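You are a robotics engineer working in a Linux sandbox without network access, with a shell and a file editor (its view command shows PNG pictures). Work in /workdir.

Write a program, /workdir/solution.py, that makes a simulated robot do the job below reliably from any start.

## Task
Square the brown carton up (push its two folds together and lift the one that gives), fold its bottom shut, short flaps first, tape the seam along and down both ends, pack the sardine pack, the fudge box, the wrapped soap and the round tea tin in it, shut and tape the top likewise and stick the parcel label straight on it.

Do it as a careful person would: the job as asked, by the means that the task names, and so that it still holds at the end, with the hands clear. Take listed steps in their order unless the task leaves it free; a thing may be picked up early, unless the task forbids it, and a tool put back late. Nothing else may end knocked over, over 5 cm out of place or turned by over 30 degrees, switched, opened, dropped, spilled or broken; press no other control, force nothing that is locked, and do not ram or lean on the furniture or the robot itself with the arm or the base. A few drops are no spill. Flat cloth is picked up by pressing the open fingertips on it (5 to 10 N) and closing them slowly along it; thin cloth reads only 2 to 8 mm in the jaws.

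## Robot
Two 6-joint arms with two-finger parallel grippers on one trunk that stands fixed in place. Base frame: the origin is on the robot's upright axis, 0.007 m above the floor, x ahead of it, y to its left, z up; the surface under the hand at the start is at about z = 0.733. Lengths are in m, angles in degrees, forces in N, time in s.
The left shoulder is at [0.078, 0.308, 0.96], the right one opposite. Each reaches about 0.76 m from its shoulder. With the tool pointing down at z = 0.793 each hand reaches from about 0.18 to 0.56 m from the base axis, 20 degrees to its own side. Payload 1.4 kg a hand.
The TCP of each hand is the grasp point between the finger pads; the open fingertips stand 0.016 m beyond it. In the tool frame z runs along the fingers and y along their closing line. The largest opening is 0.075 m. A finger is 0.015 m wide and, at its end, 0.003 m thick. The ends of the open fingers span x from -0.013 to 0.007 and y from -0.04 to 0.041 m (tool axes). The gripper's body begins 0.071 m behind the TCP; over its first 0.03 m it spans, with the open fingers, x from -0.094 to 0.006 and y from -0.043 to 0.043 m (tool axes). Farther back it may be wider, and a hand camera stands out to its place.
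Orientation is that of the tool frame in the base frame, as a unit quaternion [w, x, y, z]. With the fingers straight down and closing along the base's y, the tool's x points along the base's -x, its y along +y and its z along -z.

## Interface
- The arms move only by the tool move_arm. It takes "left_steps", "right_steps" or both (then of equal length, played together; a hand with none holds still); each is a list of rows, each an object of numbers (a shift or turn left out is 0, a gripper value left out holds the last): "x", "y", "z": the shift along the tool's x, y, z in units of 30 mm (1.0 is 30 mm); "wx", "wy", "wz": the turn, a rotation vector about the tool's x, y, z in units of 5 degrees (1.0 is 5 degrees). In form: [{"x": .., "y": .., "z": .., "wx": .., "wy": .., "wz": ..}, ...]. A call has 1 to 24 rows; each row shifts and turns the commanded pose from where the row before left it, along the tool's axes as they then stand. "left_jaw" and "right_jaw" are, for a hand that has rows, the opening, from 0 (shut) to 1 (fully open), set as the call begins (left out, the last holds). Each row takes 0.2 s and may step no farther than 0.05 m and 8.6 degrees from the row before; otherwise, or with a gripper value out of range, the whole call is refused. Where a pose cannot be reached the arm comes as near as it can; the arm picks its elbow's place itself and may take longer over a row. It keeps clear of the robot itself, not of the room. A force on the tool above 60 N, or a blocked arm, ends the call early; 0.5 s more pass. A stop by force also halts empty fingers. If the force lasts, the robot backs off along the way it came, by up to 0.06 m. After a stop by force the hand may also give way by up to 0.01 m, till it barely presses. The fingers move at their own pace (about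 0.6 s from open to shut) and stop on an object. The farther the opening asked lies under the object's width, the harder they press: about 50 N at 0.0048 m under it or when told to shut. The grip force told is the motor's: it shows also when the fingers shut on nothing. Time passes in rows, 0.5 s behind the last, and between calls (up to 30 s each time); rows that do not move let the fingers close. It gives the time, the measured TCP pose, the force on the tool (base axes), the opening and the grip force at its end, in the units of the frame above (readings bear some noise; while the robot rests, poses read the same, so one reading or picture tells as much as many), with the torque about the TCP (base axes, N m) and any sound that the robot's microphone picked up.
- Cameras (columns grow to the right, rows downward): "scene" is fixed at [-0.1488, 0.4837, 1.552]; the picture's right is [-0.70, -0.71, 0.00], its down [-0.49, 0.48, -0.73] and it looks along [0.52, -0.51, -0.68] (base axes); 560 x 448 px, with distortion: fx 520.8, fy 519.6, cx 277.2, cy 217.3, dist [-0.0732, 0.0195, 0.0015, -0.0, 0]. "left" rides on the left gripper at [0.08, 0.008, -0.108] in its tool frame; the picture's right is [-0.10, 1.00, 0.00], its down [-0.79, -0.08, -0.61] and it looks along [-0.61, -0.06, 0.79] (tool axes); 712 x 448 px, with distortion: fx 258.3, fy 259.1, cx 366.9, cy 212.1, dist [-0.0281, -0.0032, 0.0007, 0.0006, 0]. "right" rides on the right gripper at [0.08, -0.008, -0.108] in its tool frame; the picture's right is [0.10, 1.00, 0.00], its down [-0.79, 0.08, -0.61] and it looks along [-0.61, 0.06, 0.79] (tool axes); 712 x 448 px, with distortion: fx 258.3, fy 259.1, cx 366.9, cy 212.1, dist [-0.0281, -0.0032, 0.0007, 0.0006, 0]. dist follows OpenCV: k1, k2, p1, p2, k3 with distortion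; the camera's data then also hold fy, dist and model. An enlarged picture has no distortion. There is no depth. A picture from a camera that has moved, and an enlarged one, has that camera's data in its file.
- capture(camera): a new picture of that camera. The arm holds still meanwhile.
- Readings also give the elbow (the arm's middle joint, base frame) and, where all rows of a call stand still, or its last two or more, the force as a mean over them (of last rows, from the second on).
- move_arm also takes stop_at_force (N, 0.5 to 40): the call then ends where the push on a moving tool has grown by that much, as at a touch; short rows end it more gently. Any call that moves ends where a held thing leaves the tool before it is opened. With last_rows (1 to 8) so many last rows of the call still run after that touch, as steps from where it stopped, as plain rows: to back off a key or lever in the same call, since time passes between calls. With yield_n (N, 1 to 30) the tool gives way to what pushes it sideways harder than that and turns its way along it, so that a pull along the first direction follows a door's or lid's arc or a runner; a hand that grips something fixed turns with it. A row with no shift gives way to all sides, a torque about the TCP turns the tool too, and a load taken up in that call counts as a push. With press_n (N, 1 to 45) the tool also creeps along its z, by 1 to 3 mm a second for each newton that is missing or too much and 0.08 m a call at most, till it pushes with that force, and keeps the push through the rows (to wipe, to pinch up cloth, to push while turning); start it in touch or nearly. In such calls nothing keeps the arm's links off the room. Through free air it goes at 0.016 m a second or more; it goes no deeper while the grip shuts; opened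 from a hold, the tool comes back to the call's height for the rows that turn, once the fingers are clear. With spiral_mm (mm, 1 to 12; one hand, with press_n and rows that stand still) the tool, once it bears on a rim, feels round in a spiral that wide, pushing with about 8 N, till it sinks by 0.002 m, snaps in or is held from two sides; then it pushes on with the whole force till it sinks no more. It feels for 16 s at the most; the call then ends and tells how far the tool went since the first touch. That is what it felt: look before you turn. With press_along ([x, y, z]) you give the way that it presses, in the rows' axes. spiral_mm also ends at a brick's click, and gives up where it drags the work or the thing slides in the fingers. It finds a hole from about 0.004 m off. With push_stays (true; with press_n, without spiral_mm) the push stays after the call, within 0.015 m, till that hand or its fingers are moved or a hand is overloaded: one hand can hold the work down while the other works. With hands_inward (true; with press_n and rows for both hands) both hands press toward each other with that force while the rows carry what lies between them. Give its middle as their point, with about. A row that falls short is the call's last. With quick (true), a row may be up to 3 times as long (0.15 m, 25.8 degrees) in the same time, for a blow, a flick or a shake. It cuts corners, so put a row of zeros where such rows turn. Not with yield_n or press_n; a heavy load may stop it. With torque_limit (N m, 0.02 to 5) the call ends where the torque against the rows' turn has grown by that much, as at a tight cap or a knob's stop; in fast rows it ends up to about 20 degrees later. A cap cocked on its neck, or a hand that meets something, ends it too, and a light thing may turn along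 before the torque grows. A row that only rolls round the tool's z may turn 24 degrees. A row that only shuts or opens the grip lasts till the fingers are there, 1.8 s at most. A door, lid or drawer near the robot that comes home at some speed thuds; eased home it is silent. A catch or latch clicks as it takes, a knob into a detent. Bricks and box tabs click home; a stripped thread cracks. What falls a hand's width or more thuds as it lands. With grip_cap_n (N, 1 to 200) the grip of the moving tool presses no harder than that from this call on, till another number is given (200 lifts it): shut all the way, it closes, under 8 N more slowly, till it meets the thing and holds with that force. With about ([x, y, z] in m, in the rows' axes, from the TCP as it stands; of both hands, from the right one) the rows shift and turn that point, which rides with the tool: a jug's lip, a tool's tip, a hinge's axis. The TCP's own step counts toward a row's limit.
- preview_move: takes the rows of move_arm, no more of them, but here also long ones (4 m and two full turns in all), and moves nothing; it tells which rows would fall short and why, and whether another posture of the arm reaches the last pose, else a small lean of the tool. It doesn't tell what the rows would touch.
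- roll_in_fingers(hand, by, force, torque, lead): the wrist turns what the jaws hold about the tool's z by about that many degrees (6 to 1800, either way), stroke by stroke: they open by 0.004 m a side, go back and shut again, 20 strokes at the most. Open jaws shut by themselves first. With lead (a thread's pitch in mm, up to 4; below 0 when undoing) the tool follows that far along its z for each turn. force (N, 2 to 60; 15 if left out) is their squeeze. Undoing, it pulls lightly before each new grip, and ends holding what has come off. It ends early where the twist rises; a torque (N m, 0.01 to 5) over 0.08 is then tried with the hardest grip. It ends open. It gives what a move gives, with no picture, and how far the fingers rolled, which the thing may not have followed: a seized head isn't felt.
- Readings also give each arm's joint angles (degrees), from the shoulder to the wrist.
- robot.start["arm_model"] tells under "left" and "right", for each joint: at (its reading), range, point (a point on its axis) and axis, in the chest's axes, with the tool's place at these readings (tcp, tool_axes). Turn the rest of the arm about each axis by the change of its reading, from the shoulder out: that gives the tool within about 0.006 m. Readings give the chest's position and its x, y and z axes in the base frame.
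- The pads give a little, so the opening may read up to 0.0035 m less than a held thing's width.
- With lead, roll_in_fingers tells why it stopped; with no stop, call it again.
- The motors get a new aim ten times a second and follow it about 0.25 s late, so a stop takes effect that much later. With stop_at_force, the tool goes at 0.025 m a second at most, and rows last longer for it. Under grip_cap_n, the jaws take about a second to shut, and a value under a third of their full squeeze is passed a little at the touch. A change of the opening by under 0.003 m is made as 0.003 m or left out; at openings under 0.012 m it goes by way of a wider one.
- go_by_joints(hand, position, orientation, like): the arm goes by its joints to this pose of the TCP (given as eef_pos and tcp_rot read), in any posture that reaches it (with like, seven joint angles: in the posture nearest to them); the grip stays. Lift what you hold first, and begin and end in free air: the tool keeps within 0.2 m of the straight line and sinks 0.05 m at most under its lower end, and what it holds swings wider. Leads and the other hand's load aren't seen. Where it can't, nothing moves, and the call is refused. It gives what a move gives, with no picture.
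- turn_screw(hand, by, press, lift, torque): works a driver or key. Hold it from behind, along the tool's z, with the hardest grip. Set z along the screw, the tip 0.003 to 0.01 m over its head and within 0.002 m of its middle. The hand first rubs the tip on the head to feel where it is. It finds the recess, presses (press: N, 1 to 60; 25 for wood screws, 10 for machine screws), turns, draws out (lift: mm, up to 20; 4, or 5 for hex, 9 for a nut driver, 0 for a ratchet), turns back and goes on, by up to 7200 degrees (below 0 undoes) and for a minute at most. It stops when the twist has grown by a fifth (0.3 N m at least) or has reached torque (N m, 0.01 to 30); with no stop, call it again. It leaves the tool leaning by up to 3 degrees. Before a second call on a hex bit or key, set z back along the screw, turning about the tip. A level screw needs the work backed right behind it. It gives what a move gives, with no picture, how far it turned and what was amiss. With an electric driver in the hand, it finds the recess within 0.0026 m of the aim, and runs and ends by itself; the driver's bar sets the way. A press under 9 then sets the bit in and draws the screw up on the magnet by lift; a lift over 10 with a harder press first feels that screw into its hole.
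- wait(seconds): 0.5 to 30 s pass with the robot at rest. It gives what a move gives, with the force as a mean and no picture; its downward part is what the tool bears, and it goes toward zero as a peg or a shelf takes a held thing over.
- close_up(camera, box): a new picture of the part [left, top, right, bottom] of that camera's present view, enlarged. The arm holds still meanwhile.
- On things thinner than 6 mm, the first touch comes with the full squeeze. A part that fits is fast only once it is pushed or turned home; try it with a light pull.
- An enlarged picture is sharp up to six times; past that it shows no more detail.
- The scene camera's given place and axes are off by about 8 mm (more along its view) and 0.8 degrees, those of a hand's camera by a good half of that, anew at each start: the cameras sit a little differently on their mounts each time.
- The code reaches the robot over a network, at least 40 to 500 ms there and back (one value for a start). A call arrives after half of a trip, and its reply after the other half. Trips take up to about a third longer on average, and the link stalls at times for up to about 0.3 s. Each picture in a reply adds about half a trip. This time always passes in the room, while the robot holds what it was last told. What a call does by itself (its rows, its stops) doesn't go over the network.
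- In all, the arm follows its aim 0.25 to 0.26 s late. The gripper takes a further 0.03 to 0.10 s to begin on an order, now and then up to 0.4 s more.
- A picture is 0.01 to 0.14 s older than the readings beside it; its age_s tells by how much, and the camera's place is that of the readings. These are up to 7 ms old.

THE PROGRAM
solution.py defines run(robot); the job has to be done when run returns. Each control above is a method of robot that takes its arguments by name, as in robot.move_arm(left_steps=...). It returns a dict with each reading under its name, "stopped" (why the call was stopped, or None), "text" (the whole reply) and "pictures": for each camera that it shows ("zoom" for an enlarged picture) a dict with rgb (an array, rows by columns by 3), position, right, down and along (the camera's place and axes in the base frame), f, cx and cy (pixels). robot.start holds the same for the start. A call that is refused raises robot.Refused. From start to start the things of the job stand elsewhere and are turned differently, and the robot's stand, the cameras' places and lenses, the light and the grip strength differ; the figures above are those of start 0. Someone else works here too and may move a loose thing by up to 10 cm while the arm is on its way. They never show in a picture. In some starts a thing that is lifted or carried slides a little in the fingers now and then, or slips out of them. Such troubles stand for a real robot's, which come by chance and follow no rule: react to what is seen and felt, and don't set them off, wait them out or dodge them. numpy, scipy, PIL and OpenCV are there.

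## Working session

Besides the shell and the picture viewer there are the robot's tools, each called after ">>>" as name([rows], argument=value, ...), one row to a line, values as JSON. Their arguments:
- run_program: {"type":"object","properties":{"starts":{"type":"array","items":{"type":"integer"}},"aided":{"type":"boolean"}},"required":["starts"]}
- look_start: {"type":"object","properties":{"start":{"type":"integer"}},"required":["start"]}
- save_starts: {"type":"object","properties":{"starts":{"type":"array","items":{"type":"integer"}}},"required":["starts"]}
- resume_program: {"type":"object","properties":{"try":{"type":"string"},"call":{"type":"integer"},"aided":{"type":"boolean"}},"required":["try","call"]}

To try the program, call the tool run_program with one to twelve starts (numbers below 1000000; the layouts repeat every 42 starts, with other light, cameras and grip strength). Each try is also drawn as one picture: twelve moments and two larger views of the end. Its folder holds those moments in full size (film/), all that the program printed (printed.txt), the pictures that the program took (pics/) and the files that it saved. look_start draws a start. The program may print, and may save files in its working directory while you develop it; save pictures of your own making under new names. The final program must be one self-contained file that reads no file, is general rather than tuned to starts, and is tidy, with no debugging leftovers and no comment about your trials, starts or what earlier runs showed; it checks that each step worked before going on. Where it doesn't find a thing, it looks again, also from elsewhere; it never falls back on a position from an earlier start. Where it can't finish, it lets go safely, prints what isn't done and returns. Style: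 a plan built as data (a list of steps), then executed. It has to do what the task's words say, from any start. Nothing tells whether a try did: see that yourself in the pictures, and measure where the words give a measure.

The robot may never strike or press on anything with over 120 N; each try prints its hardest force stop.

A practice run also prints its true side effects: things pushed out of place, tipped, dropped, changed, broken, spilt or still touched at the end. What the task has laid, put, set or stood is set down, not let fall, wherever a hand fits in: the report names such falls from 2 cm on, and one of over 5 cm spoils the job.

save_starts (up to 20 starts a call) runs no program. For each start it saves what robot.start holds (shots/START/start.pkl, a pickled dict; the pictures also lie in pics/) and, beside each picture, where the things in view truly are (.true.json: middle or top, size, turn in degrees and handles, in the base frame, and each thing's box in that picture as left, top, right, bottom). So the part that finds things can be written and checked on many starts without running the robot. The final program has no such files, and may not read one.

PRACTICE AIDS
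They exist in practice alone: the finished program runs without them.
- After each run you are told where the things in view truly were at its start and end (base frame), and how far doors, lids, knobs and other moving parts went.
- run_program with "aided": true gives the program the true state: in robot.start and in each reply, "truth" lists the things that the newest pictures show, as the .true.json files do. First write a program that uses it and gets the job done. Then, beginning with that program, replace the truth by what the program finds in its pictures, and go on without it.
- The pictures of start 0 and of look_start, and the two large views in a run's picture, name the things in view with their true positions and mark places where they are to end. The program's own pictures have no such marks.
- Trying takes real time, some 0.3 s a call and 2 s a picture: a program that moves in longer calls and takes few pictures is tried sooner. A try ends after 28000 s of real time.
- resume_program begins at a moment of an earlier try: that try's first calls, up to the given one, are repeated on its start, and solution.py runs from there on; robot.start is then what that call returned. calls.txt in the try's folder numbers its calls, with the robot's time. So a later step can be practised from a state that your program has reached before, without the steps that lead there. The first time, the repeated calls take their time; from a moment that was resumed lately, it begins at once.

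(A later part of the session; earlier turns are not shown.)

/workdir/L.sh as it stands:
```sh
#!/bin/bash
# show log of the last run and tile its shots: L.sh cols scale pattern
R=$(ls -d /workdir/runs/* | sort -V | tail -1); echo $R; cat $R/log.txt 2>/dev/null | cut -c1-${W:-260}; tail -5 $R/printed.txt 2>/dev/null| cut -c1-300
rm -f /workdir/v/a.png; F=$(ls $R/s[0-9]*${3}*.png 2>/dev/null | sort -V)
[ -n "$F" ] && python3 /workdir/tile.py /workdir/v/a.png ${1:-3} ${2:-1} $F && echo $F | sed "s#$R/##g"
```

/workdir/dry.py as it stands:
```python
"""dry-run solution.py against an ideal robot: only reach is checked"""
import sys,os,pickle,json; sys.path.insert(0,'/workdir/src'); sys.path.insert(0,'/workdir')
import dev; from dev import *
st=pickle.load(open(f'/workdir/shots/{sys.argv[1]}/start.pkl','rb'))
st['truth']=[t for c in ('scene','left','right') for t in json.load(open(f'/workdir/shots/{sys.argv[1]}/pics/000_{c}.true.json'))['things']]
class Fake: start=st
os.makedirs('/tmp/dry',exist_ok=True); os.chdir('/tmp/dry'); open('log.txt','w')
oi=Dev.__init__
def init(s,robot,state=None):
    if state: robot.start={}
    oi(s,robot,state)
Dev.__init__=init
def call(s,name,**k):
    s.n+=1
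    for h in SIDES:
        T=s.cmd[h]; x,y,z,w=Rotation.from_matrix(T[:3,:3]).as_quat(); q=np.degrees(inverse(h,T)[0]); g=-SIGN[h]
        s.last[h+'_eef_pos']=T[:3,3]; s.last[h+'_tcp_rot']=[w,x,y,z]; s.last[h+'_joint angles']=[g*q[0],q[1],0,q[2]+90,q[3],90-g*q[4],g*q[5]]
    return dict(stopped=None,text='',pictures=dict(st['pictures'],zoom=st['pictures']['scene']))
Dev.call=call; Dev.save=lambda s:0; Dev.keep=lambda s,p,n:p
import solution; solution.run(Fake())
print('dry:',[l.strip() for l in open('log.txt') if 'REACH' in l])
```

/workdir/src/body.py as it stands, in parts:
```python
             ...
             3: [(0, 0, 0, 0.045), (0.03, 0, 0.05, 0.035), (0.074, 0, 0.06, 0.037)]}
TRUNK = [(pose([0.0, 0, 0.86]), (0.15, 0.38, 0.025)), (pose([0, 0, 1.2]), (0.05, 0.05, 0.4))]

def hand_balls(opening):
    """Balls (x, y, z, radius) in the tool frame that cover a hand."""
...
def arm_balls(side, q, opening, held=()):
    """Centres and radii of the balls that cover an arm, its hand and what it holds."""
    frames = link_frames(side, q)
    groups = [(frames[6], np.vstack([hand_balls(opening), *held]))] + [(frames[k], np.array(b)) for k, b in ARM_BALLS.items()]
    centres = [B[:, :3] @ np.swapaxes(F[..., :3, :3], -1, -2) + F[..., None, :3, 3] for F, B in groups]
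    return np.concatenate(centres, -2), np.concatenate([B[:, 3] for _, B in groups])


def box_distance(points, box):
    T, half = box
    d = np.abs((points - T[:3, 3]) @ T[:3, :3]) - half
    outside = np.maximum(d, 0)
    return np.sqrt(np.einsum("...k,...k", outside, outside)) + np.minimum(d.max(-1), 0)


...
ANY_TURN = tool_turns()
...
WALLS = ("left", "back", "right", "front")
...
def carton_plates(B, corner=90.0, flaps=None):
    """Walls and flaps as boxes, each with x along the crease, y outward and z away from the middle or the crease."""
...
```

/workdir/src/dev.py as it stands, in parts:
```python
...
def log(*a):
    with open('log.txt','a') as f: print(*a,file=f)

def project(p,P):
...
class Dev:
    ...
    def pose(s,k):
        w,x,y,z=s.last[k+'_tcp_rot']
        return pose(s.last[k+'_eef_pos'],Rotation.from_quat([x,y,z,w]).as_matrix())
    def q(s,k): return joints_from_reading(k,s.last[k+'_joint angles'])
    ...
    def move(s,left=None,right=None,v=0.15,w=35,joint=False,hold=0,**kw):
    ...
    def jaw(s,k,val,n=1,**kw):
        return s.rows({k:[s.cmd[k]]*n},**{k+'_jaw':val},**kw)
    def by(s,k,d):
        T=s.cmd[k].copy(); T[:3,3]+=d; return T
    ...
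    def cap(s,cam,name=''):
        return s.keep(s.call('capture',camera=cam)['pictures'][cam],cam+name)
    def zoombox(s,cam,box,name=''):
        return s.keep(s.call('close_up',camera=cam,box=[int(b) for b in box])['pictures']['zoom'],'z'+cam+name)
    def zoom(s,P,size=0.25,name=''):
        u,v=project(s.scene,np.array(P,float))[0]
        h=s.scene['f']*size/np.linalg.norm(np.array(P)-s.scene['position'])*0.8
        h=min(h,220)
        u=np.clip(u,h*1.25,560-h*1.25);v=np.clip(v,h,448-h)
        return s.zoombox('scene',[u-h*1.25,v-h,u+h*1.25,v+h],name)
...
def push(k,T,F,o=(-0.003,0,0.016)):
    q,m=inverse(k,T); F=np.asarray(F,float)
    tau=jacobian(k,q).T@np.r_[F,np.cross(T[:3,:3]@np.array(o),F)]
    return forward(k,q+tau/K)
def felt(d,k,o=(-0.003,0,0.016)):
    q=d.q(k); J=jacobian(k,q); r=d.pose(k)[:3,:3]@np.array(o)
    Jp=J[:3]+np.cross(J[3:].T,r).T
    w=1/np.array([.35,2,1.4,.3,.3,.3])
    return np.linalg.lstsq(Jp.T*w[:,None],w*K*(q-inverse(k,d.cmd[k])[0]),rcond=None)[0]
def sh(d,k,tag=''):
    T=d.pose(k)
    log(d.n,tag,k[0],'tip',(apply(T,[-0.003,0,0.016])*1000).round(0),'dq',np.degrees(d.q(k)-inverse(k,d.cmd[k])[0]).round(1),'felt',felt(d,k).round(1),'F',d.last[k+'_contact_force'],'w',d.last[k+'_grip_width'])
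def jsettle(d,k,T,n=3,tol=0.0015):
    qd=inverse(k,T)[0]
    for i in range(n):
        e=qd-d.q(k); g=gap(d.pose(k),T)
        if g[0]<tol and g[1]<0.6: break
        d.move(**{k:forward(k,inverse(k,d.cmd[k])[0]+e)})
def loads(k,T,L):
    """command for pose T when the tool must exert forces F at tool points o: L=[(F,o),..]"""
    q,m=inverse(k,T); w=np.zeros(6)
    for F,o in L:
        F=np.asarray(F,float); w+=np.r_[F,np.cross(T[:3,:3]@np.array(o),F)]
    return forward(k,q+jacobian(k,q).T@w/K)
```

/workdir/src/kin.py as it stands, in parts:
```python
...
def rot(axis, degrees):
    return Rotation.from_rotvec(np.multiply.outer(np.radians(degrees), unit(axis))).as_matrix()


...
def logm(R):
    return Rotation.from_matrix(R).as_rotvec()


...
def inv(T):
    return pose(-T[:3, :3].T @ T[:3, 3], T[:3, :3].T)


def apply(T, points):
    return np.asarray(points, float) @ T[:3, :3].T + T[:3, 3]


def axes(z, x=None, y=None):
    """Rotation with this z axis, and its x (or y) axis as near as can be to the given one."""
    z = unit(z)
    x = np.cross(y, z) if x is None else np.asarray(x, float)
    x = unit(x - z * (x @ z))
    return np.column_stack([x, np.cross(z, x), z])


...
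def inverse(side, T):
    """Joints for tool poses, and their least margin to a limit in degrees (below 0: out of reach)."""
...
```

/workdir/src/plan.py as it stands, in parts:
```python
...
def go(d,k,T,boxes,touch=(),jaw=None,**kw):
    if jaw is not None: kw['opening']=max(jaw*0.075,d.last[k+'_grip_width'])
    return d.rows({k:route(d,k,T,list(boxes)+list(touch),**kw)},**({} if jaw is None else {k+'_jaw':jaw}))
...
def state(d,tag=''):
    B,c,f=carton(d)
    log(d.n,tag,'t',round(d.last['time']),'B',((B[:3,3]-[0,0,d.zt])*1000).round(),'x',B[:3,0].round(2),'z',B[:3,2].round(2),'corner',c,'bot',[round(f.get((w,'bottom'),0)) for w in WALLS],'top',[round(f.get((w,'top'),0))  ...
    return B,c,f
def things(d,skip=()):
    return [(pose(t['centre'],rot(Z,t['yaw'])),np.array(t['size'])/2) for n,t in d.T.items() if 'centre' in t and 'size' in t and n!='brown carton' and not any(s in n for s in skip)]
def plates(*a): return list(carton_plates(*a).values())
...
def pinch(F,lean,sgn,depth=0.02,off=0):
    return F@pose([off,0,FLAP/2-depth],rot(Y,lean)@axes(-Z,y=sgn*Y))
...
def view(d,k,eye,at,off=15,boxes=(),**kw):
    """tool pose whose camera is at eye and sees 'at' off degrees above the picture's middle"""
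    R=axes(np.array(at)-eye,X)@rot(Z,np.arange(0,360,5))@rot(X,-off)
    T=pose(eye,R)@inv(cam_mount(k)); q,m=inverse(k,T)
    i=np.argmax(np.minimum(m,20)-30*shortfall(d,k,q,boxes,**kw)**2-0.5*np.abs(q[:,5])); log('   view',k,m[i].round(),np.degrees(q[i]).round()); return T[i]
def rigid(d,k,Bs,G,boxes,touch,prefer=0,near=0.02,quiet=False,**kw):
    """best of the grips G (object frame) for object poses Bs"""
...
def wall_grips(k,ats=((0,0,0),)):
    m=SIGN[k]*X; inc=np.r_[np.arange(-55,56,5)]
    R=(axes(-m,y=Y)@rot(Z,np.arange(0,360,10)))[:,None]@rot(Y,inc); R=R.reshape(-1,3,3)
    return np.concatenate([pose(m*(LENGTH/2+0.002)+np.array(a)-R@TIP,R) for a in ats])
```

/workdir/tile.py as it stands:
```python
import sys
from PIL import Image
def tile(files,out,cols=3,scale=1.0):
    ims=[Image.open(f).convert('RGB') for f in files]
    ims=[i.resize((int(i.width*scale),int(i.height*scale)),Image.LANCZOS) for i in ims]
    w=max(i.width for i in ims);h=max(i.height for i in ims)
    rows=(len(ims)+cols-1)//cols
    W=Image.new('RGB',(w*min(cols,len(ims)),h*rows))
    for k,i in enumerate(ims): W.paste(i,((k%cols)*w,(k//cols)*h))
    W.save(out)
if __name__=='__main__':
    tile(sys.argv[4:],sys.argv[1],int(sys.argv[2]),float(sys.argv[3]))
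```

View /workdir/v/a.png

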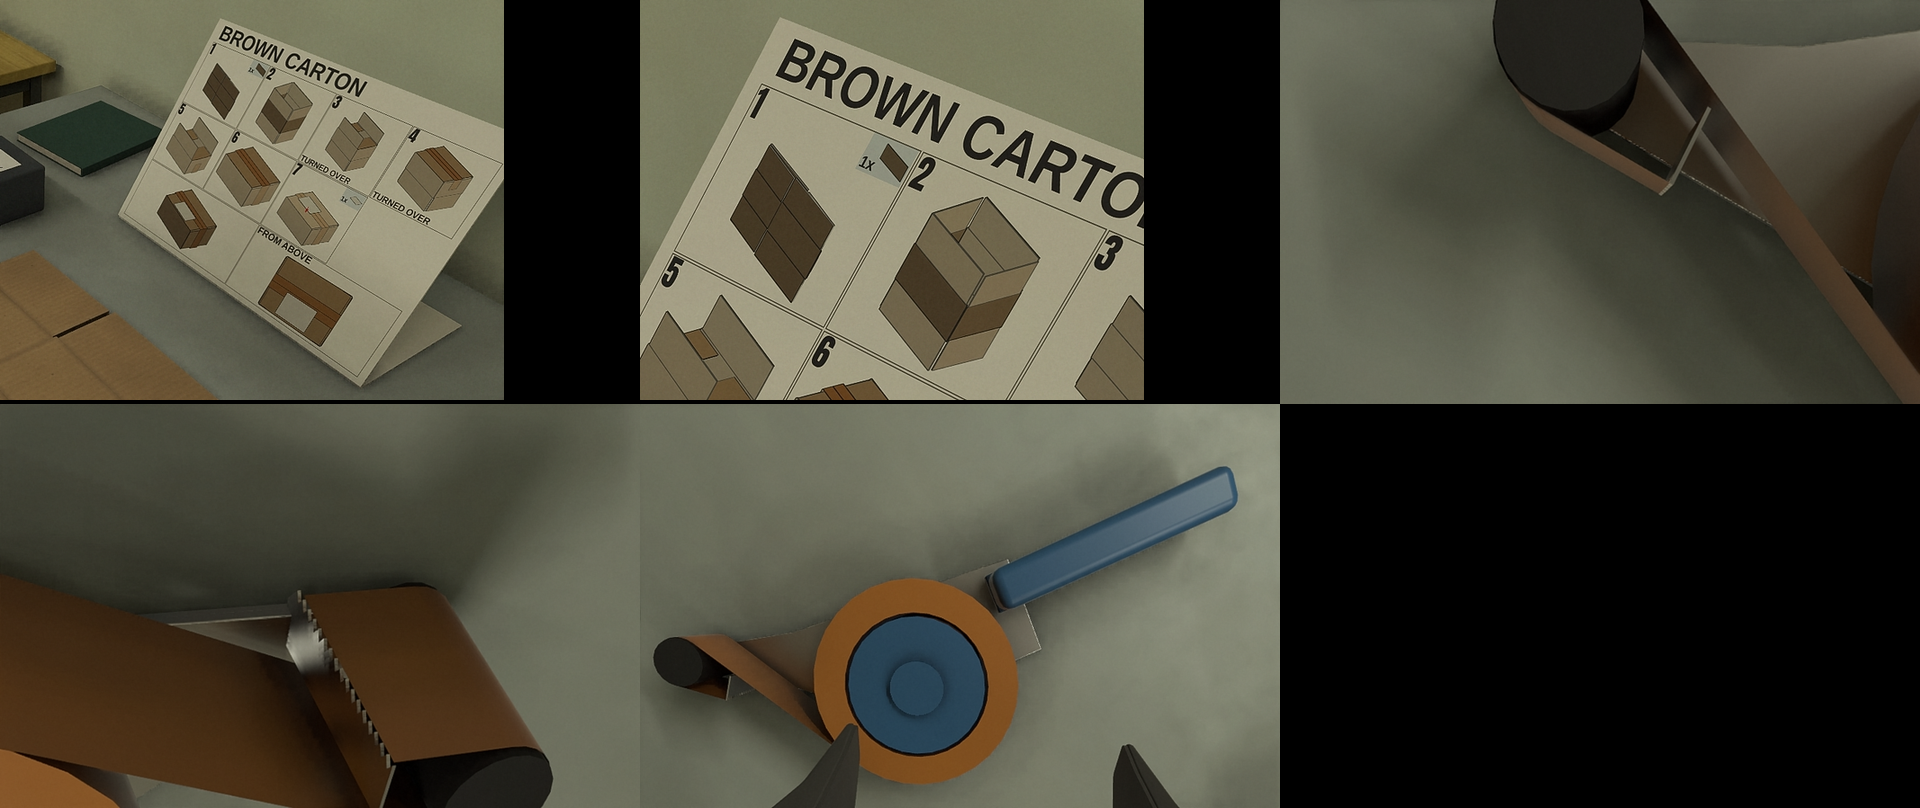

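```bash
cd /workdir && cat > solution.py <<'E'
import sys; sys.path.insert(0,'/workdir/src')
from plan import *
def run(robot):
    d=Dev(robot,'024_start9/st39.pkl'); d.zt=zt=0.74
    B,c,f=state(d); d.W=W=things(d)+[(pose([0.74,-0.1,0.87]),(0.097,0.21,0.13))]
    go(d,'right',view(d,'right',[0.33,-0.52,1.08],[0.48,-0.6,zt],boxes=W+plates(B,c,f)),W,plates(B,c,f),jaw=1); d.cap('right'); log(d.T.get('blue tape gun'))
    go(d,'left',pose([0.3,0.42,1.0],axes(-Z,-X)),W,plates(B,c,f)); state(d)
    # map the robot's own limits
    rng=np.random.default_rng(0); out=[]; t0=time.time()
    P=rng.uniform([0.12,-0.3,0.76],[0.45,0.45,1.1],(60000,3)); T=pose(P,ANY_TURN[rng.integers(0,3600,len(P))]); q,m=inverse('left',T); T=T[m>1]; q=q[m>1]
    c,r=arm_balls('left',q,0.0); near=((c[...,0]-r)[:,:-9].min(1)<0.17); T=T[near]; log(len(T))
    for A in T[:400]:
        D=inv(d.cmd['left'])@A; v=np.r_[D[:3,3]/0.03,np.degrees(logm(D[:3,:3]))/5]
        try: r=robot.preview_move(left_steps=[dict(zip(('x','y','z','wx','wy','wz'),map(float,v)))])['text']
        except robot.Refused as e: r='REF '+str(e)
        out.append((A,r))
        if time.time()-t0>200: break
    pickle.dump(out,open('prev.pkl','wb')); log(len(out),time.time()-t0)
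    for A,r in out[:6]: log(r)
E
python3 - <<'E'
import sys; sys.path.insert(0,'/workdir'); import solution
E
```

```text
(no output)
```

>>> resume_program(try="024_start9", call=39, aided=true)

```text
start 9: the program ran to its end; ended at 138 s after 403 calls; force stops 0; side effects: none; picture: runs/027_start9/film.png
truly, at the start (base frame, m): brown carton middle [0.442, -0.023, 0.742], turned -98.0 degrees; sardine pack middle [0.343, 0.222, 0.754], turned -174.0 degrees; brown carton inside top [0.398, -0.016, 0.829], turned -98.0 degrees; fudge box middle [0.32, 0.341, 0.76], turned 26.0 degrees; wrapped soap middle [0.438, 0.256, 0.755], turned -89.0 degrees; round tea tin middle [0.519, 0.308, 0.76], turned -158.0 degrees; parcel label middle [0.58, 0.167, 0.815], turned -56.0 degrees; brown carton front bottom flap middle [0.349, -0.01, 0.742], turned to 0.0 degrees (shut 90.0, open 0.0); brown carton left bottom flap middle [0.358, 0.025, 0.749], turned to 0.0 degrees (shut 90.0, open 0.0); brown carton back bottom flap middle [0.325, -0.178, 0.752], turned to 0.0 degrees (shut 90.0, open 0.0); brown carton right bottom flap middle [0.324, -0.213, 0.745], turned to -0.0 degrees (shut 90.0, open 0.0); brown carton left wall middle [0.447, 0.012, 0.749], turned to 2.0 degrees (shut 90.0, open 0.0); brown carton back wall middle [0.418, -0.191, 0.752], turned to 178.0 degrees (shut 90.0, open 0.0); brown carton right wall middle [0.413, -0.226, 0.745], turned to 2.0 degrees (shut 90.0, open 0.0); label feeder middle [0.601, 0.181, 0.778], turned -56.0 degrees; brown carton front top flap middle [0.535, -0.036, 0.742], turned to 0.0 degrees (shut 90.0, open 0.0)
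truly, at the end (base frame, m): sardine pack middle [0.343, 0.222, 0.754], turned -174.0 degrees; fudge box middle [0.32, 0.341, 0.76], turned 26.0 degrees; wrapped soap middle [0.438, 0.256, 0.755], turned -89.0 degrees; round tea tin middle [0.519, 0.308, 0.76], turned -158.0 degrees; parcel label middle [0.58, 0.167, 0.815], turned -56.0 degrees; blue tape gun middle [0.552, -0.524, 0.769], turned 27.0 degrees; brown carton right wall middle [0.421, -0.209, 0.829], turned to 92.9 degrees (shut 90.0, open 0.0); brown carton right top flap middle [0.51, -0.221, 0.829], turned to -0.0 degrees (shut 90.0, open 0.0); brown carton right bottom flap middle [0.332, -0.197, 0.829], turned to -0.0 degrees (shut 90.0, open 0.0); brown carton left bottom flap middle [0.365, 0.045, 0.829], turned to 0.0 degrees (shut 90.0, open 0.0); label feeder middle [0.601, 0.182, 0.778], turned -56.0 degrees; brown carton back wall middle [0.438, -0.084, 0.916], turned to 87.1 degrees (shut 90.0, open 0.0); brown carton back top flap middle [0.531, -0.096, 0.915], turned to 0.0 degrees (shut 90.0, open 0.0); brown carton left wall middle [0.454, 0.033, 0.829], turned to 92.9 degrees (shut 90.0, open 0.0); brown carton back bottom flap middle [0.345, -0.071, 0.915], turned to 0.0 degrees (shut 90.0, open 0.0)
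truly, parts that move: brown carton front bottom flap turns from 90 (shut) to 0 (open) degrees: 0 at the start, 0 to 0.8 on the way, 0.8 at the end; brown carton left bottom flap turns from 90 (shut) to 0 (open) degrees: 0 at the start, 0 to 0 on the way, 0 at the end; brown carton back bottom flap turns from 90 (shut) to 0 (open) degrees: 0 at the start, 0 to 0 on the way, 0 at the end; brown carton right bottom flap turns from 90 (shut) to 0 (open) degrees: -0 at the start, -0 to -0 on the way, -0 at the end; brown carton left wall turns from 90 (shut) to 0 (open) degrees: 2 at the start, 2 to 135 on the way, 92.9 at the end; brown carton back wall turns from 90 (shut) to 0 (open) degrees: 178 at the start, 45 to 178 on the way, 87.1 at the end; brown carton right wall turns from 90 (shut) to 0 (open) degrees: 2 at the start, 2 to 135 on the way, 92.9 at the end; brown carton front top flap turns from 90 (shut) to 0 (open) degrees: 0 at the start, 0 to 0.3 on the way, 0.3 at the end
```

```bash
cd /workdir && W=500 ./L.sh 3 1; tail -3 runs/027_start9/calls.txt | cut -c1-150
```

```text
/workdir/runs/027_start9
39  t 80 B [438. -88.  89.] x [0.13 0.99 0.  ] z [ 0.99 -0.13 -0.  ] corner 92.9 bot [0, 0, 0, 1] top [1, 0, 0, 0]
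   view right 22.0 [-22.  29. -16.  66. -20. -42.]
{'name': 'blue tape gun', 'centre': [0.552, -0.524, 0.769], 'size': [0.307, 0.125, 0.058], 'yaw': 27.0, 'tilt': 0, 'foot_top_z': [0.74, 0.798], 'handles': [[0.476, -0.581, 0.769]], 'n': 41}
42  t 87 B [437. -88.  89.] x [0.13 0.99 0.  ] z [ 0.99 -0.13 -0.  ] corner 92.9 bot [0, 0, 0, 1] top [1, 0, 0, 0]
8250
400 54.615949869155884
left hand would fall short: row 1 (row 1: the arm would meet the robot's body; short by 0.013 m and 14.0 degrees; no clear posture reaches the last pose from here; it does with the tool turned by [-1.0, 23.0, -19.0] degrees about the base axes)
every row is in reach
every row is in reach
every row is in reach
every row is in reach
left hand would fall short: row 1 (row 1: the arm would meet the robot's body; short by 0.064 m and 12.0 degrees; no clear posture reaches the last pose from here)
s041_right.png
440 138.2 s preview_move
441 138.3 s preview_move
442 138.4 s preview_move
```

View /workdir/v/a.png

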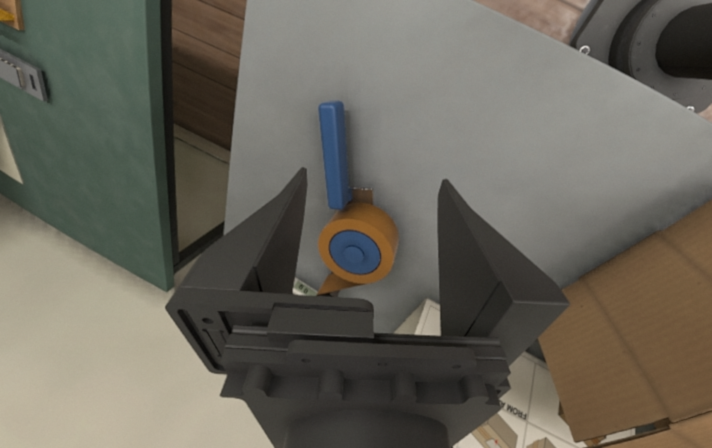

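```bash
cd /workdir && cat > /tmp/t.py <<'E'
import sys,pickle,re,collections; sys.path.insert(0,'/workdir/src')
from plan import *
out=pickle.load(open('/workdir/runs/027_start9/prev.pkl','rb'))
print(collections.Counter(re.sub(r'[-\d.]+','',r)[:110] for A,r in out))
rows=[]
for A,r in out:
    q=inverse('left',A)[0]; P,rad=arm_balls('left',q,0.0); nh=len(hand_balls(0)); m=np.r_[np.ones(nh,bool),np.zeros(6,bool),np.ones(3,bool)]
    own=(np.hypot(np.hypot(P[:,0]-.06,P[:,1]-.3),np.maximum(P[:,2]-.98,0))-rad)[m].min()
    oth=(np.hypot(np.hypot(P[:,0]-.06,P[:,1]+.3),np.maximum(P[:,2]-.98,0))-rad).min()
    i=np.argmin((P[:,0]-rad)[m])
    rows.append(("body" in r,'no clear' in r,own,oth,(P[:,0]-rad)[m][i],*P[m][i][1:],*np.degrees(q),'reach' in r[:25]))
R=np.array(rows,float); np.set_printoptions(precision=2)
b=R[:,0]>0
print('bad own hist',np.histogram(R[b,2],[-1,0,.03,.05,.07,.09,.12,.2,1])[0],'ok',np.histogram(R[R[:,-1]>0,2],[-1,0,.03,.05,.07,.09,.12,.2,1])[0])
for r in R[b&(R[:,2]>0.09)][:40]: print(r[1],r[2:7],r[7:13].round())
ok=R[R[:,-1]>0]; ok=ok[np.abs(ok[:,5])<0.2]
print('ok')
for r in ok[np.argsort(ok[:,4])][:12]: print(r[2:7],r[7:13].round())
E
python3 /tmp/t.py
```

```text
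Counter({'every row is in reach': 229, "left hand would fall short: row  (row : the arm would meet the robot's body; short by  m and  degrees; no clea": 136, 'left hand would fall short: row  (row : joint  at its end ( is at the shoulder); short by  m and  degrees; no ': 13, 'left hand would fall short: row  (row : joint  at its end ( is at the shoulder); short by  m and  degrees; ano': 10, "left hand would fall short: row  (row : the arm would meet the robot's body; short by  m and  degrees; another": 8, 'left hand would fall short: row  (row : the arm would meet the other arm; short by  m and  degrees; no clear p': 3, "left hand would fall short: row  (row : the arm can't take that pose from this posture; short by  m and  degre": 1})
bad own hist [ 8 15 10 11 24 19 20 37] ok [  0   0   0  15  18  32  64 100]
1.0 [ 0.31  0.2   0.05 -0.09  0.91] [-67.  42.   9.  58.  -8. -88.]
1.0 [0.15 0.37 0.13 0.11 0.82] [-41.  40.  24.  64. -34.  15.]
1.0 [ 0.33  0.19  0.13 -0.05  1.04] [ -72.   33.   16.   33.   68. -107.]
1.0 [0.14 0.64 0.14 0.43 0.84] [ 39.  48.  25.  62. -49.  57.]
1.0 [0.19 0.33 0.1  0.1  0.97] [-53.  31.  27.  52. -26. -28.]
1.0 [ 0.31  0.06  0.06 -0.06  0.94] [-83.  45.  22. -58.  -3.  91.]
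1.0 [0.11 0.41 0.11 0.2  1.06] [ -46.  -19.   70.   33.   43. -114.]
1.0 [0.11 0.31 0.05 0.16 1.03] [-75.  -8.  71. -46.  28.  -4.]
1.0 [0.11 0.23 0.05 0.1  0.84] [-77.  52.  24.  82.   3.  55.]
0.0 [0.18 0.33 0.14 0.08 0.89] [-61.  31.  46.  32.  83. -91.]
1.0 [0.11 0.58 0.14 0.39 0.86] [ 31.  68.  25.  65. -36.  30.]
1.0 [ 0.25  0.23  0.15 -0.03  0.85] [-69.  53.  16.  38.  72.  32.]
1.0 [ 0.14  0.31 -0.04  0.04  0.97] [-103.    5.   65.   -2.   44.   75.]
1.0 [ 0.38  0.06 -0.03 -0.11  0.8 ] [-91.  57. -18.  70.  44. -92.]
1.0 [0.11 0.65 0.07 0.52 0.83] [ 58.  35.  36.  74. -22. 112.]
1.0 [ 0.15  0.27 -0.04  0.04  0.97] [-103.   28.   46.   35.   69.   33.]
1.0 [0.09 0.3  0.01 0.08 0.88] [-92.  50.  53.  49.  66.  47.]
1.0 [0.15 0.26 0.08 0.13 0.97] [-70.   8.  32.  43.   1. -10.]
1.0 [ 0.39  0.1   0.07 -0.14  0.86] [-79.  48.  -3.  35.  -8.  81.]
0.0 [0.11 0.52 0.17 0.32 0.85] [ -21.   19.   65.   34.   69. -113.]
1.0 [0.13 0.35 0.11 0.06 0.83] [-45.  25.  68. -55.  -8. -60.]
0.0 [0.17 0.37 0.13 0.15 0.76] [-45.  67.   6.  75. -21.  10.]
1.0 [0.11 0.34 0.12 0.2  0.95] [-57.  37.  37.  59.  31.  -7.]
1.0 [ 0.44  0.11  0.13 -0.2   0.79] [-75.  64. -26.  11.  29. -36.]
1.0 [ 0.23  0.16  0.04 -0.02  1.05] [-85.  22.  28.  16.  22.  -5.]
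1.0 [ 0.21  0.27 -0.09 -0.01  0.91] [-109.   26.   47.   12.   54.   60.]
1.0 [ 0.34  0.15  0.09 -0.08  0.86] [-79.  65.   7.  27.  86.  71.]
1.0 [0.15 0.26 0.12 0.1  0.75] [-67.  63.  19.  70.  23.  21.]
1.0 [ 0.35  0.11  0.13 -0.09  0.84] [-62.  57.   8. -46. -55. -60.]
1.0 [ 0.23  0.14  0.08 -0.06  0.76] [-75.  43.  44. -72.  -3. -26.]
1.0 [ 0.4   0.08  0.09 -0.15  0.95] [-68.  51. -10.  15. -36. -70.]
1.0 [ 0.33  0.1   0.12 -0.17  0.83] [-77.  85. -50.  86.  77. -20.]
1.0 [0.2  0.31 0.14 0.05 0.96] [-64.  32.  45.  24.  43. 101.]
1.0 [ 0.36  0.08 -0.   -0.08  0.93] [-86.  39. -11.  50.  24. -46.]
1.0 [0.1  0.56 0.16 0.3  0.81] [ -0.  33.  37.  73. -16. 100.]
1.0 [0.13 0.39 0.07 0.14 0.94] [-49.  15.  41.  60.  17. -54.]
1.0 [ 0.36  0.1   0.07 -0.18  0.93] [ -73.   39.   -4.   56.   11. -113.]
1.0 [ 0.28  0.14  0.03 -0.03  0.89] [-87.  53.  28. -42.  70. -25.]
1.0 [ 0.09  0.28  0.04 -0.01  0.9 ] [-69.  21.  78. -73.  17. -99.]
1.0 [ 0.26  0.13 -0.03 -0.06  1.02] [-97.  25.  37. -67.  49.  51.]
ok
[ 0.12  0.32 -0.03  0.09  1.09] [-105.  -29.   66.    2.   47.   59.]
[ 0.35  0.1  -0.02 -0.19  1.07] [-96.  32.   1.  25.  75. -25.]
[ 0.16  0.32 -0.02  0.11  1.  ] [-82. -13.  34.  71.  30. -81.]
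[ 0.35  0.16 -0.02 -0.14  1.17] [-95.  17.   3.  33.  53. -37.]
[ 0.28  0.29 -0.02  0.01  1.12] [-80.  -9.   9.  64.  20. -80.]
[ 0.24  0.24 -0.01 -0.04  1.04] [-91. -16.  36.  12.  48. -71.]
[ 0.25  0.2  -0.   -0.06  1.03] [-84.  -8.  35.   4.  30. -67.]
[ 0.25  0.26 -0.    0.05  1.23] [-94.  -4.  17.  57.  25.  46.]
[0.11 0.27 0.   0.03 1.09] [-93.   7.  38.  71.  22.   7.]
[ 0.39  0.09  0.01 -0.14  1.09] [-91.  43. -15. -15.  82.  48.]
[0.14 0.32 0.01 0.1  1.09] [-92.  -7.  54.  52.  63.  45.]
[ 0.34  0.19  0.01 -0.05  1.21] [-91.  17.  -2.  66.  25.  89.]
```

```bash
cd /workdir && cat > /tmp/t.py <<'E'
import sys,pickle,re,collections; sys.path.insert(0,'/workdir/src')
from plan import *
from scipy.optimize import differential_evolution
out=pickle.load(open('/workdir/runs/027_start9/prev.pkl','rb'))
out=[(A,r) for A,r in out if 'every' in r or ('body' in r and 'no clear' in r)]
bad=np.array(['body' in r for A,r in out]); Q=inverse('left',np.array([A for A,r in out]))[0]
P,rad=arm_balls('left',Q,0.0); nh=len(hand_balls(0)); m=np.r_[np.ones(nh,bool),np.zeros(6,bool),np.ones(3,bool)]
def dist(v):
    cx,a,b,t,rr,rp,tp=v
    d1=(box_distance(P,(pose([cx,0,0]),(a,b,t)))-rad).min(1)-rr
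    d2=(np.hypot(np.hypot(P[...,0]-.06,np.abs(P[...,1])-.3),np.maximum(P[...,2]-tp,0))-rad)[:,m].min(1)-rp
    return d1,d2
def f(v):
    d=np.minimum(*dist(v)); return (1/(1+np.exp(np.clip(np.where(bad,-d,d)/0.006,-30,30)))).sum()
r=differential_evolution(f,[(-.1,.1),(0,.2),(0,.4),(.6,1.1),(0,.12),(.03,.15),(.8,1)],seed=0,maxiter=60,popsize=12)
print(r.x,r.fun); d1,d2=dist(r.x); d=np.minimum(d1,d2)
for i in np.where(bad&(d>0.005)|~bad&(d<-0.005))[0]: print(bad[i],d1[i].round(3),d2[i].round(3),out[i][0][:3,3].round(2),np.degrees(Q[i]).round())
E
python3 /tmp/t.py
```

```text
[0.0212 0.1225 0.3976 0.8352 0.0228 0.056  0.9619] 24.985372088746082
True 0.006 0.134 [ 0.32 -0.04  0.86] [ -72.   33.   16.   33.   68. -107.]
False -0.009 0.028 [0.28 0.2  0.89] [-65.   5.  68. -10.  78.  -2.]
True 0.057 0.079 [ 0.15 -0.18  1.  ] [-97.  25.  37. -67.  49.  51.]
True 0.057 0.096 [0.13 0.01 1.  ] [-113.   -3.   63.  -17.   75.  103.]
True 0.008 0.024 [0.19 0.31 0.87] [ 61.  -5.  62.  54. -31. -39.]
True 0.14 0.04 [0.18 0.34 1.01] [-44. -46.  44.  84.  43. -11.]
True 0.015 0.008 [0.17 0.33 0.88] [-32.  15.  49.  64.  32.  -7.]
True 0.151 0.163 [0.15 0.03 1.05] [-107.  -17.   40.   43.   59.   66.]
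```

```bash
cd /workdir && python3 - <<'E'
import re
s=open('src/body.py').read()
s=s.replace("TRUNK = [(pose([0.0, 0, 0.86]), (0.15, 0.38, 0.025)), (pose([0, 0, 1.2]), (0.05, 0.05, 0.4))]","TRUNK = [(pose([0.0, 0, 0.5]), (0.16, 0.42, 0.355)), (pose([-0.05, 0, 1.2]), (0.05, 0.1, 0.4))]")
open('src/body.py','w').write(s)
E
cat > solution.py <<'E'
import sys; sys.path.insert(0,'/workdir/src')
from plan import *
def run(robot):
    d=Dev(robot,'027_start9/st42.pkl'); zt=d.zt; W=d.W
    B,c,f=state(d); g=d.T['blue tape gun']
    G=pose(g['centre'],rot(Z,g['yaw']))@pose([0.1405,-0.0495,0])
    for tau in (0,15,30,45): log(tau,np.degrees(inverse('right',G@pose([-0.195,0.031,-0.006],rot(Y,-tau)@axes(-Z,X)))[0]).round())
    GT=d.GT=pose([-0.195,0.031,-0.006],axes(-Z,X)); T=G@GT@pose(R=rot(Z,-10)); log(inverse('right',T))
    go(d,'right',pose(0.08*Z)@T,W+things(d),plates(B,c,f),jaw=0.7); jsettle(d,'right',pose(0.07*Z)@T)
    d.move(right=d.by('right',[0,0,-0.065]),v=0.06); jsettle(d,'right',T); d.jaw('right',0,4)
    RO=inv(GT)[:3,3]; COM=apply(inv(GT),[-0.115,0.045,0])
    d.move(right=loads('right',pose(0.08*Z)@T,[(4*Z,COM)]),v=0.1); sh(d,'right')
    L=rigid(d,'left',[B],wall_grips('left'),W,[plates(B)],opening=0.06)
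    go(d,'left',B@pose(0.07*X+0.02*Y)@L,W,plates(B,c,f),jaw=0.8); d.move(left=B@pose(0.01*X)@L); jsettle(d,'left',B@pose(0.003*X)@L); state(d)
    def at(z,out,n,F=0): return loads('right',B@pose([-0.124-0.013-out,0,z],axes(Y,X)@rot(Z,-n))@GT,[(4*Z,COM),(F*B[:3,0],RO)])
    def mv(z,out,n,F=0,**k):
        d.move(right=at(z,out,n,F),left=push('left',B@L,-F*B[:3,0]),v=0.08,**k); log((z,out,n,F),'roller',(apply(inv(B)@d.pose('right'),RO)*1000).round(),felt(d,'right',RO).round(1)); state(d)
    def look():
        p=d.cap('right'); u,v=project(p,apply(d.pose('right'),RO))[0]; d.zoombox('right',[u-110,max(0,v-70),u+110,max(0,v-70)+140])
    d.move(right=loads('right',pose([0.40,-0.5,zt+0.11],rot(Z,60)@axes(-Z,X)),[(4*Z,COM)]))
    mv(-0.02,0.05,-20); mv(-0.02,0.01,-20); mv(-0.02,0,-20,7); mv(0.03,0,-20,7); mv(0.03,0.03,-20); d.zoom(apply(B,[-.13,0,0]),0.15); d.cap('right')
    mv(0.03,0.06,-20); d.zoom(apply(B,[-.13,0,0]),0.15)
E
python3 dry.py 9; head -9 /tmp/dry/log.txt
```

```text
dry: []
42  t 87 B [437. -88.  89.] x [0.13 0.99 0.  ] z [ 0.99 -0.13 -0.  ] corner 92.9 bot [0, 0, 0, 1] top [1, 0, 0, 0]
0 [-35.  65. -35.  60.   0. 118.]
15 [-39.  59. -20.  45.  14. 115.]
30 [-43.  59. -11.  31.  28. 113.]
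45 [-46.  61.  -6.  19.  43. 113.]
(array([-0.6108,  1.1731, -0.6971,  1.0948,  0.    ,  1.8851]), np.float64(9.993557538775399))
48  r tip [ 522. -565.  846.] dq [ 0.  0.  0.  0. -0.  0.] felt [ 0. -0. -0.] F [-0.1, 2.6, -3.9] w 0.0749
   rigid left m [18.] bad [0.] q [ -15.   38.   20.    5.  -42. -100.] [ -15.   38.   20.    5.  -42. -100.] p [0.124 0.    0.   ] z [-0.71 -0.66  0.24] y [ 0.   -0.34 -0.94]
51  t 87 B [437. -88.  89.] x [0.13 0.99 0.  ] z [ 0.99 -0.13 -0.  ] corner 92.9 bot [0, 0, 0, 1] top [1, 0, 0, 0]
```

>>> resume_program(try="027_start9", call=42, aided=true)

```text
start 9: the program ran to its end; ended at 121 s after 25 calls; force stops 0; side effects: gift gun is still touched; picture: runs/028_start9/film.png
truly, at the start (base frame, m): brown carton middle [0.442, -0.023, 0.742], turned -98.0 degrees; sardine pack middle [0.343, 0.222, 0.754], turned -174.0 degrees; brown carton inside top [0.398, -0.016, 0.829], turned -98.0 degrees; fudge box middle [0.32, 0.341, 0.76], turned 26.0 degrees; wrapped soap middle [0.438, 0.256, 0.755], turned -89.0 degrees; round tea tin middle [0.519, 0.308, 0.76], turned -158.0 degrees; parcel label middle [0.58, 0.167, 0.815], turned -56.0 degrees; brown carton front bottom flap middle [0.349, -0.01, 0.742], turned to 0.0 degrees (shut 90.0, open 0.0); brown carton left bottom flap middle [0.358, 0.025, 0.749], turned to 0.0 degrees (shut 90.0, open 0.0); brown carton back bottom flap middle [0.325, -0.178, 0.752], turned to 0.0 degrees (shut 90.0, open 0.0); brown carton right bottom flap middle [0.324, -0.213, 0.745], turned to -0.0 degrees (shut 90.0, open 0.0); brown carton left wall middle [0.447, 0.012, 0.749], turned to 2.0 degrees (shut 90.0, open 0.0); brown carton back wall middle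 [0.418, -0.191, 0.752], turned to 178.0 degrees (shut 90.0, open 0.0); brown carton right wall middle [0.413, -0.226, 0.745], turned to 2.0 degrees (shut 90.0, open 0.0); label feeder middle [0.601, 0.181, 0.778], turned -56.0 degrees; brown carton front top flap middle [0.535, -0.036, 0.742], turned to 0.0 degrees (shut 90.0, open 0.0)
truly, at the end (base frame, m): brown carton middle [0.462, -0.093, 0.742], turned -94.0 degrees; sardine pack middle [0.343, 0.222, 0.754], turned -174.0 degrees; fudge box middle [0.32, 0.341, 0.76], turned 26.0 degrees; wrapped soap middle [0.438, 0.256, 0.755], turned -89.0 degrees; round tea tin middle [0.519, 0.308, 0.76], turned -158.0 degrees; parcel label middle [0.58, 0.167, 0.815], turned -56.0 degrees; brown carton left wall middle [0.47, 0.025, 0.829], turned to 87.4 degrees (shut 90.0, open 0.0); brown carton left bottom flap middle [0.38, 0.032, 0.829], turned to 0.0 degrees (shut 90.0, open 0.0); blue tape gun middle [0.43, -0.428, 0.84], turned 103.0 degrees; brown carton left top flap middle [0.56, 0.018, 0.829], turned to 0.9 degrees (shut 90.0, open 0.0); brown carton back wall middle [0.461, -0.1, 0.916], turned to 92.6 degrees (shut 90.0, open 0.0); brown carton back bottom flap middle [0.368, -0.093, 0.916], turned to 0.0 degrees (shut 90.0, open 0.0); brown carton front bottom flap middle [0.368, -0.086, 0.743], turned to 0.8 degrees (shut 90.0, open 0.0); brown carton back top flap middle [0.555, -0.107, 0.916], turned to 0.0 degrees (shut 90.0, open 0.0); brown carton front top flap middle [0.555, -0.099, 0.742], turned to 0.3 degrees (shut 90.0, open 0.0); label feeder middle [0.601, 0.182, 0.778], turned -56.0 degrees
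truly, parts that move: brown carton front bottom flap turns from 90 (shut) to 0 (open) degrees: 0 at the start, 0 to 0.8 on the way, 0.8 at the end; brown carton left bottom flap turns from 90 (shut) to 0 (open) degrees: 0 at the start, 0 to 0 on the way, 0 at the end; brown carton back bottom flap turns from 90 (shut) to 0 (open) degrees: 0 at the start, 0 to 0 on the way, 0 at the end; brown carton right bottom flap turns from 90 (shut) to 0 (open) degrees: -0 at the start, -0 to -0 on the way, -0 at the end; brown carton left wall turns from 90 (shut) to 0 (open) degrees: 2 at the start, 2 to 135 on the way, 87.4 at the end; brown carton back wall turns from 90 (shut) to 0 (open) degrees: 178 at the start, 45 to 178 on the way, 92.6 at the end; brown carton right wall turns from 90 (shut) to 0 (open) degrees: 2 at the start, 2 to 135 on the way, 87.4 at the end; brown carton front top flap turns from 90 (shut) to 0 (open) degrees: 0 at the start, 0 to 0.3 on the way, 0.3 at the end
```

```bash
cd /workdir && ./L.sh 3 1
```

```text
/workdir/runs/028_start9
42  t 87 B [437. -88.  89.] x [0.13 0.99 0.  ] z [ 0.99 -0.13 -0.  ] corner 92.9 bot [0, 0, 0, 1] top [1, 0, 0, 0]
0 [-35.  65. -35.  60.   0. 118.]
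15 [-39.  59. -20.  45.  14. 115.]
30 [-43.  59. -11.  31.  28. 113.]
45 [-46.  61.  -6.  19.  43. 113.]
(array([-0.6108,  1.1731, -0.6971,  1.0948,  0.    ,  1.8851]), np.float64(9.993557538775399))
52  r tip [ 510. -565.  802.] dq [ 0.1  3.6  2.3 -1.9 -2.7 -0. ] felt [  1.5  -0.6 -11.9] F [-0.2, -0.5, -8.2] w 0.0217
   rigid left m [18.] bad [0.] q [ -15.   38.   20.    5.  -42. -100.] [ -15.   38.   20.    5.  -42. -100.] p [0.124 0.    0.   ] z [-0.71 -0.66  0.24] y [ 0.   -0.34 -0.94]
57  t 109 B [437. -89.  89.] x [ 0.14  0.99 -0.  ] z [ 0.99 -0.14 -0.  ] corner 92.4 bot [0, 0, 0, 1] top [1, 0, 0, 0]
(-0.02, 0.05, -20, 0) roller [-181.    4.  -22.] [ 0.4  1.3 -2.5]
59  t 113 B [437. -92.  89.] x [ 0.14  0.99 -0.  ] z [ 0.99 -0.14  0.  ] corner 90.4 bot [0, 0, 0, 1] top [1, 0, 0, 0]
(-0.02, 0.01, -20, 0) roller [-145.   -2.  -26.] [-0.4  0.8 -2.2]
60  t 114 B [437. -92.  89.] x [ 0.14  0.99 -0.  ] z [ 0.99 -0.14  0.  ] corner 90.4 bot [0, 0, 0, 1] top [1, 0, 0, 0]
(-0.02, 0, -20, 7) roller [-137.   -0.  -23.] [-1.1 -9.3  0.2]
61  t 116 B [437. -94.  89.] x [ 0.14  0.99 -0.  ] z [ 0.99 -0.14 -0.  ] corner 88.7 bot [0, 0, 0, 1] top [1, 0, 0, 0]
(0.03, 0, -20, 7) roller [-134.    6.   28.] [-0.5 -6.5 -2.1]
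62  t 117 B [462. -95.  89.] x [0.07 1.   0.  ] z [ 1.   -0.07 -0.  ] corner 88.6 bot [0, 0, 0, 1] top [1, 0, 0, 0]
(0.03, 0.03, -20, 0) roller [-155.    9.   31.] [ 1.   3.1 -3.2]
63  t 119 B [461. -96.  89.] x [ 0.07  1.   -0.  ] z [ 1.   -0.07 -0.  ] corner 87.4 bot [0, 0, 0, 1] top [1, 0, 0, 0]
(0.03, 0.06, -20, 0) roller [-188.    6.   37.] [ 1.5  2.4 -3.2]
66  t 120 B [461. -96.  89.] x [ 0.07  1.   -0.  ] z [ 1.   -0.07 -0.  ] corner 87.4 bot [0, 0, 0, 1] top [1, 0, 0, 0]
s064_zscene.png s065_right.png s067_zscene.png
```

View /workdir/v/a.png

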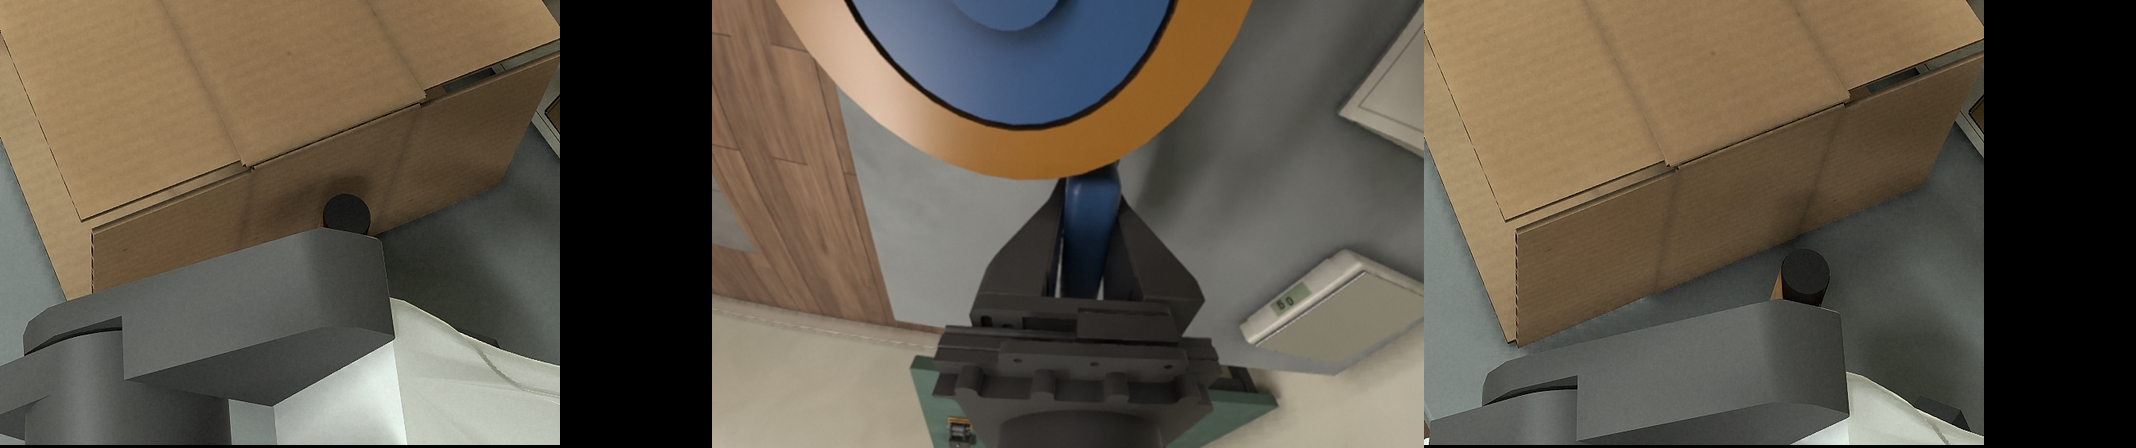

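```bash
cd /workdir
cat >> src/plan.py <<'E'
def flap_grips(end,walls=WALLS,depth=0.012):
    P=carton_plates(np.eye(4))
    return np.array([pinch(P[w,end][0],lean,s,depth,off) for w in walls for lean in range(-70,71,10) for s in (1,-1) for off in np.linspace(-1,1,5)*(P[w,end][1][0]-0.035)])
E
cat > /tmp/t.py <<'E'
import sys,pickle; sys.path.insert(0,'/workdir/src')
from plan import *
import plan; plan.log=print
class D(Dev):
    def __init__(s,f): s.__dict__.update(pickle.load(open('/workdir/runs/'+f,'rb')))
d=D('024_start9/st39.pkl'); d.zt=zt=.74
G=flap_grips('bottom',('left','right','back'))
for x,y in ((.38,-.1),(.38,-.25),(.44,-.09),(.44,-.25),(.52,-.2)):
  for k in SIDES:
    out=[]
    for yaw in (-90,-60,-40,-20,-7,0,20,40,60,90):
        R0=rot(Z,yaw)@axes(X,Y); best=(99,0)
        for dy in (0,-30,30):
            Bs=[pose([x,y,zt+.089],R0)]+[pose([x,y,zt+h],rot(Z,dy*a/90)@rot(R0[:,0],a)@R0) for a,h in ((20,.14),(45,.17),(70,.17),(90,.14))]
            g,c,m=rigid(d,k,Bs,G,[],[[p for key,p in carton_plates(b).items() if 0] for b in Bs],quiet=True,near=0,opening=.03,other=False)
            best=min(best,(c,m))
        out.append('%4.1f/%3d'%best)
    print(x,y,k[0],' | '.join(out))
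E
python3 /tmp/t.py
```

```text
0.38 -0.1 l 12.4/ -1 |  1.8/  3 |  1.3/  4 | 12.9/ -4 |  1.8/  2 |  1.1/  8 |  0.4/ 20 |  0.4/ 24 |  0.3/ 11 | 24.0/-33
0.38 -0.1 r  0.1/ 15 |  0.1/ 15 |  0.7/ 11 |  1.5/  4 | 14.6/ -9 | 15.8/-13 |  2.8/  2 |  1.9/  2 | 15.0/-11 |  1.0/  5
0.38 -0.25 l  1.7/  3 | 48.5/-40 | 12.3/ -1 |  0.9/  7 |  0.8/ 11 |  0.5/ 14 |  0.4/ 24 |  0.4/ 27 | 15.6/-10 | 88.6/-102
0.38 -0.25 r  0.0/ 22 |  1.5/  2 | 12.9/ -2 | 16.2/  3 | 13.0/ -4 | 13.3/ -5 | 14.4/ -4 | 17.7/ -3 | 11.3/  2 |  0.0/ 24
0.44 -0.09 l  1.0/  6 | 12.0/  1 | 12.4/ -2 | 12.5/ -2 |  1.6/  2 |  1.1/  5 |  0.1/ 17 |  0.0/ 25 |  0.0/ 22 | 19.7/-24
0.44 -0.09 r  0.1/ 14 |  0.0/ 20 |  0.1/ 16 |  9.5/  3 | 14.4/ -8 | 15.4/-12 | 13.6/ -6 | 14.3/ -9 | 14.7/-10 |  0.5/ 10
0.44 -0.25 l  1.2/  4 | 64.3/-36 | 18.5/-21 |  1.0/  5 |  0.6/  8 |  0.3/ 12 |  0.4/ 21 |  0.4/ 23 | 15.7/-12 | 50.3/-69
0.44 -0.25 r  0.0/ 22 |  0.2/ 12 |  9.7/  2 | 14.1/ -8 | 10.1/  2 | 13.4/ -5 | 14.9/  0 | 15.0/-11 |  1.5/  2 |  0.0/ 21
0.52 -0.2 l  0.5/  9 | 19.6/-23 | 63.8/-35 | 12.4/ -1 |  0.6/  9 |  0.4/ 10 |  0.0/ 19 |  0.0/ 28 |  1.3/  4 | 38.3/-55
0.52 -0.2 r  0.0/ 25 |  0.0/ 19 |  0.9/  6 | 14.3/ -9 | 13.0/ -4 | 12.3/ -1 | 12.2/  0 | 14.0/ -8 |  1.4/  3 |  0.0/ 22
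```

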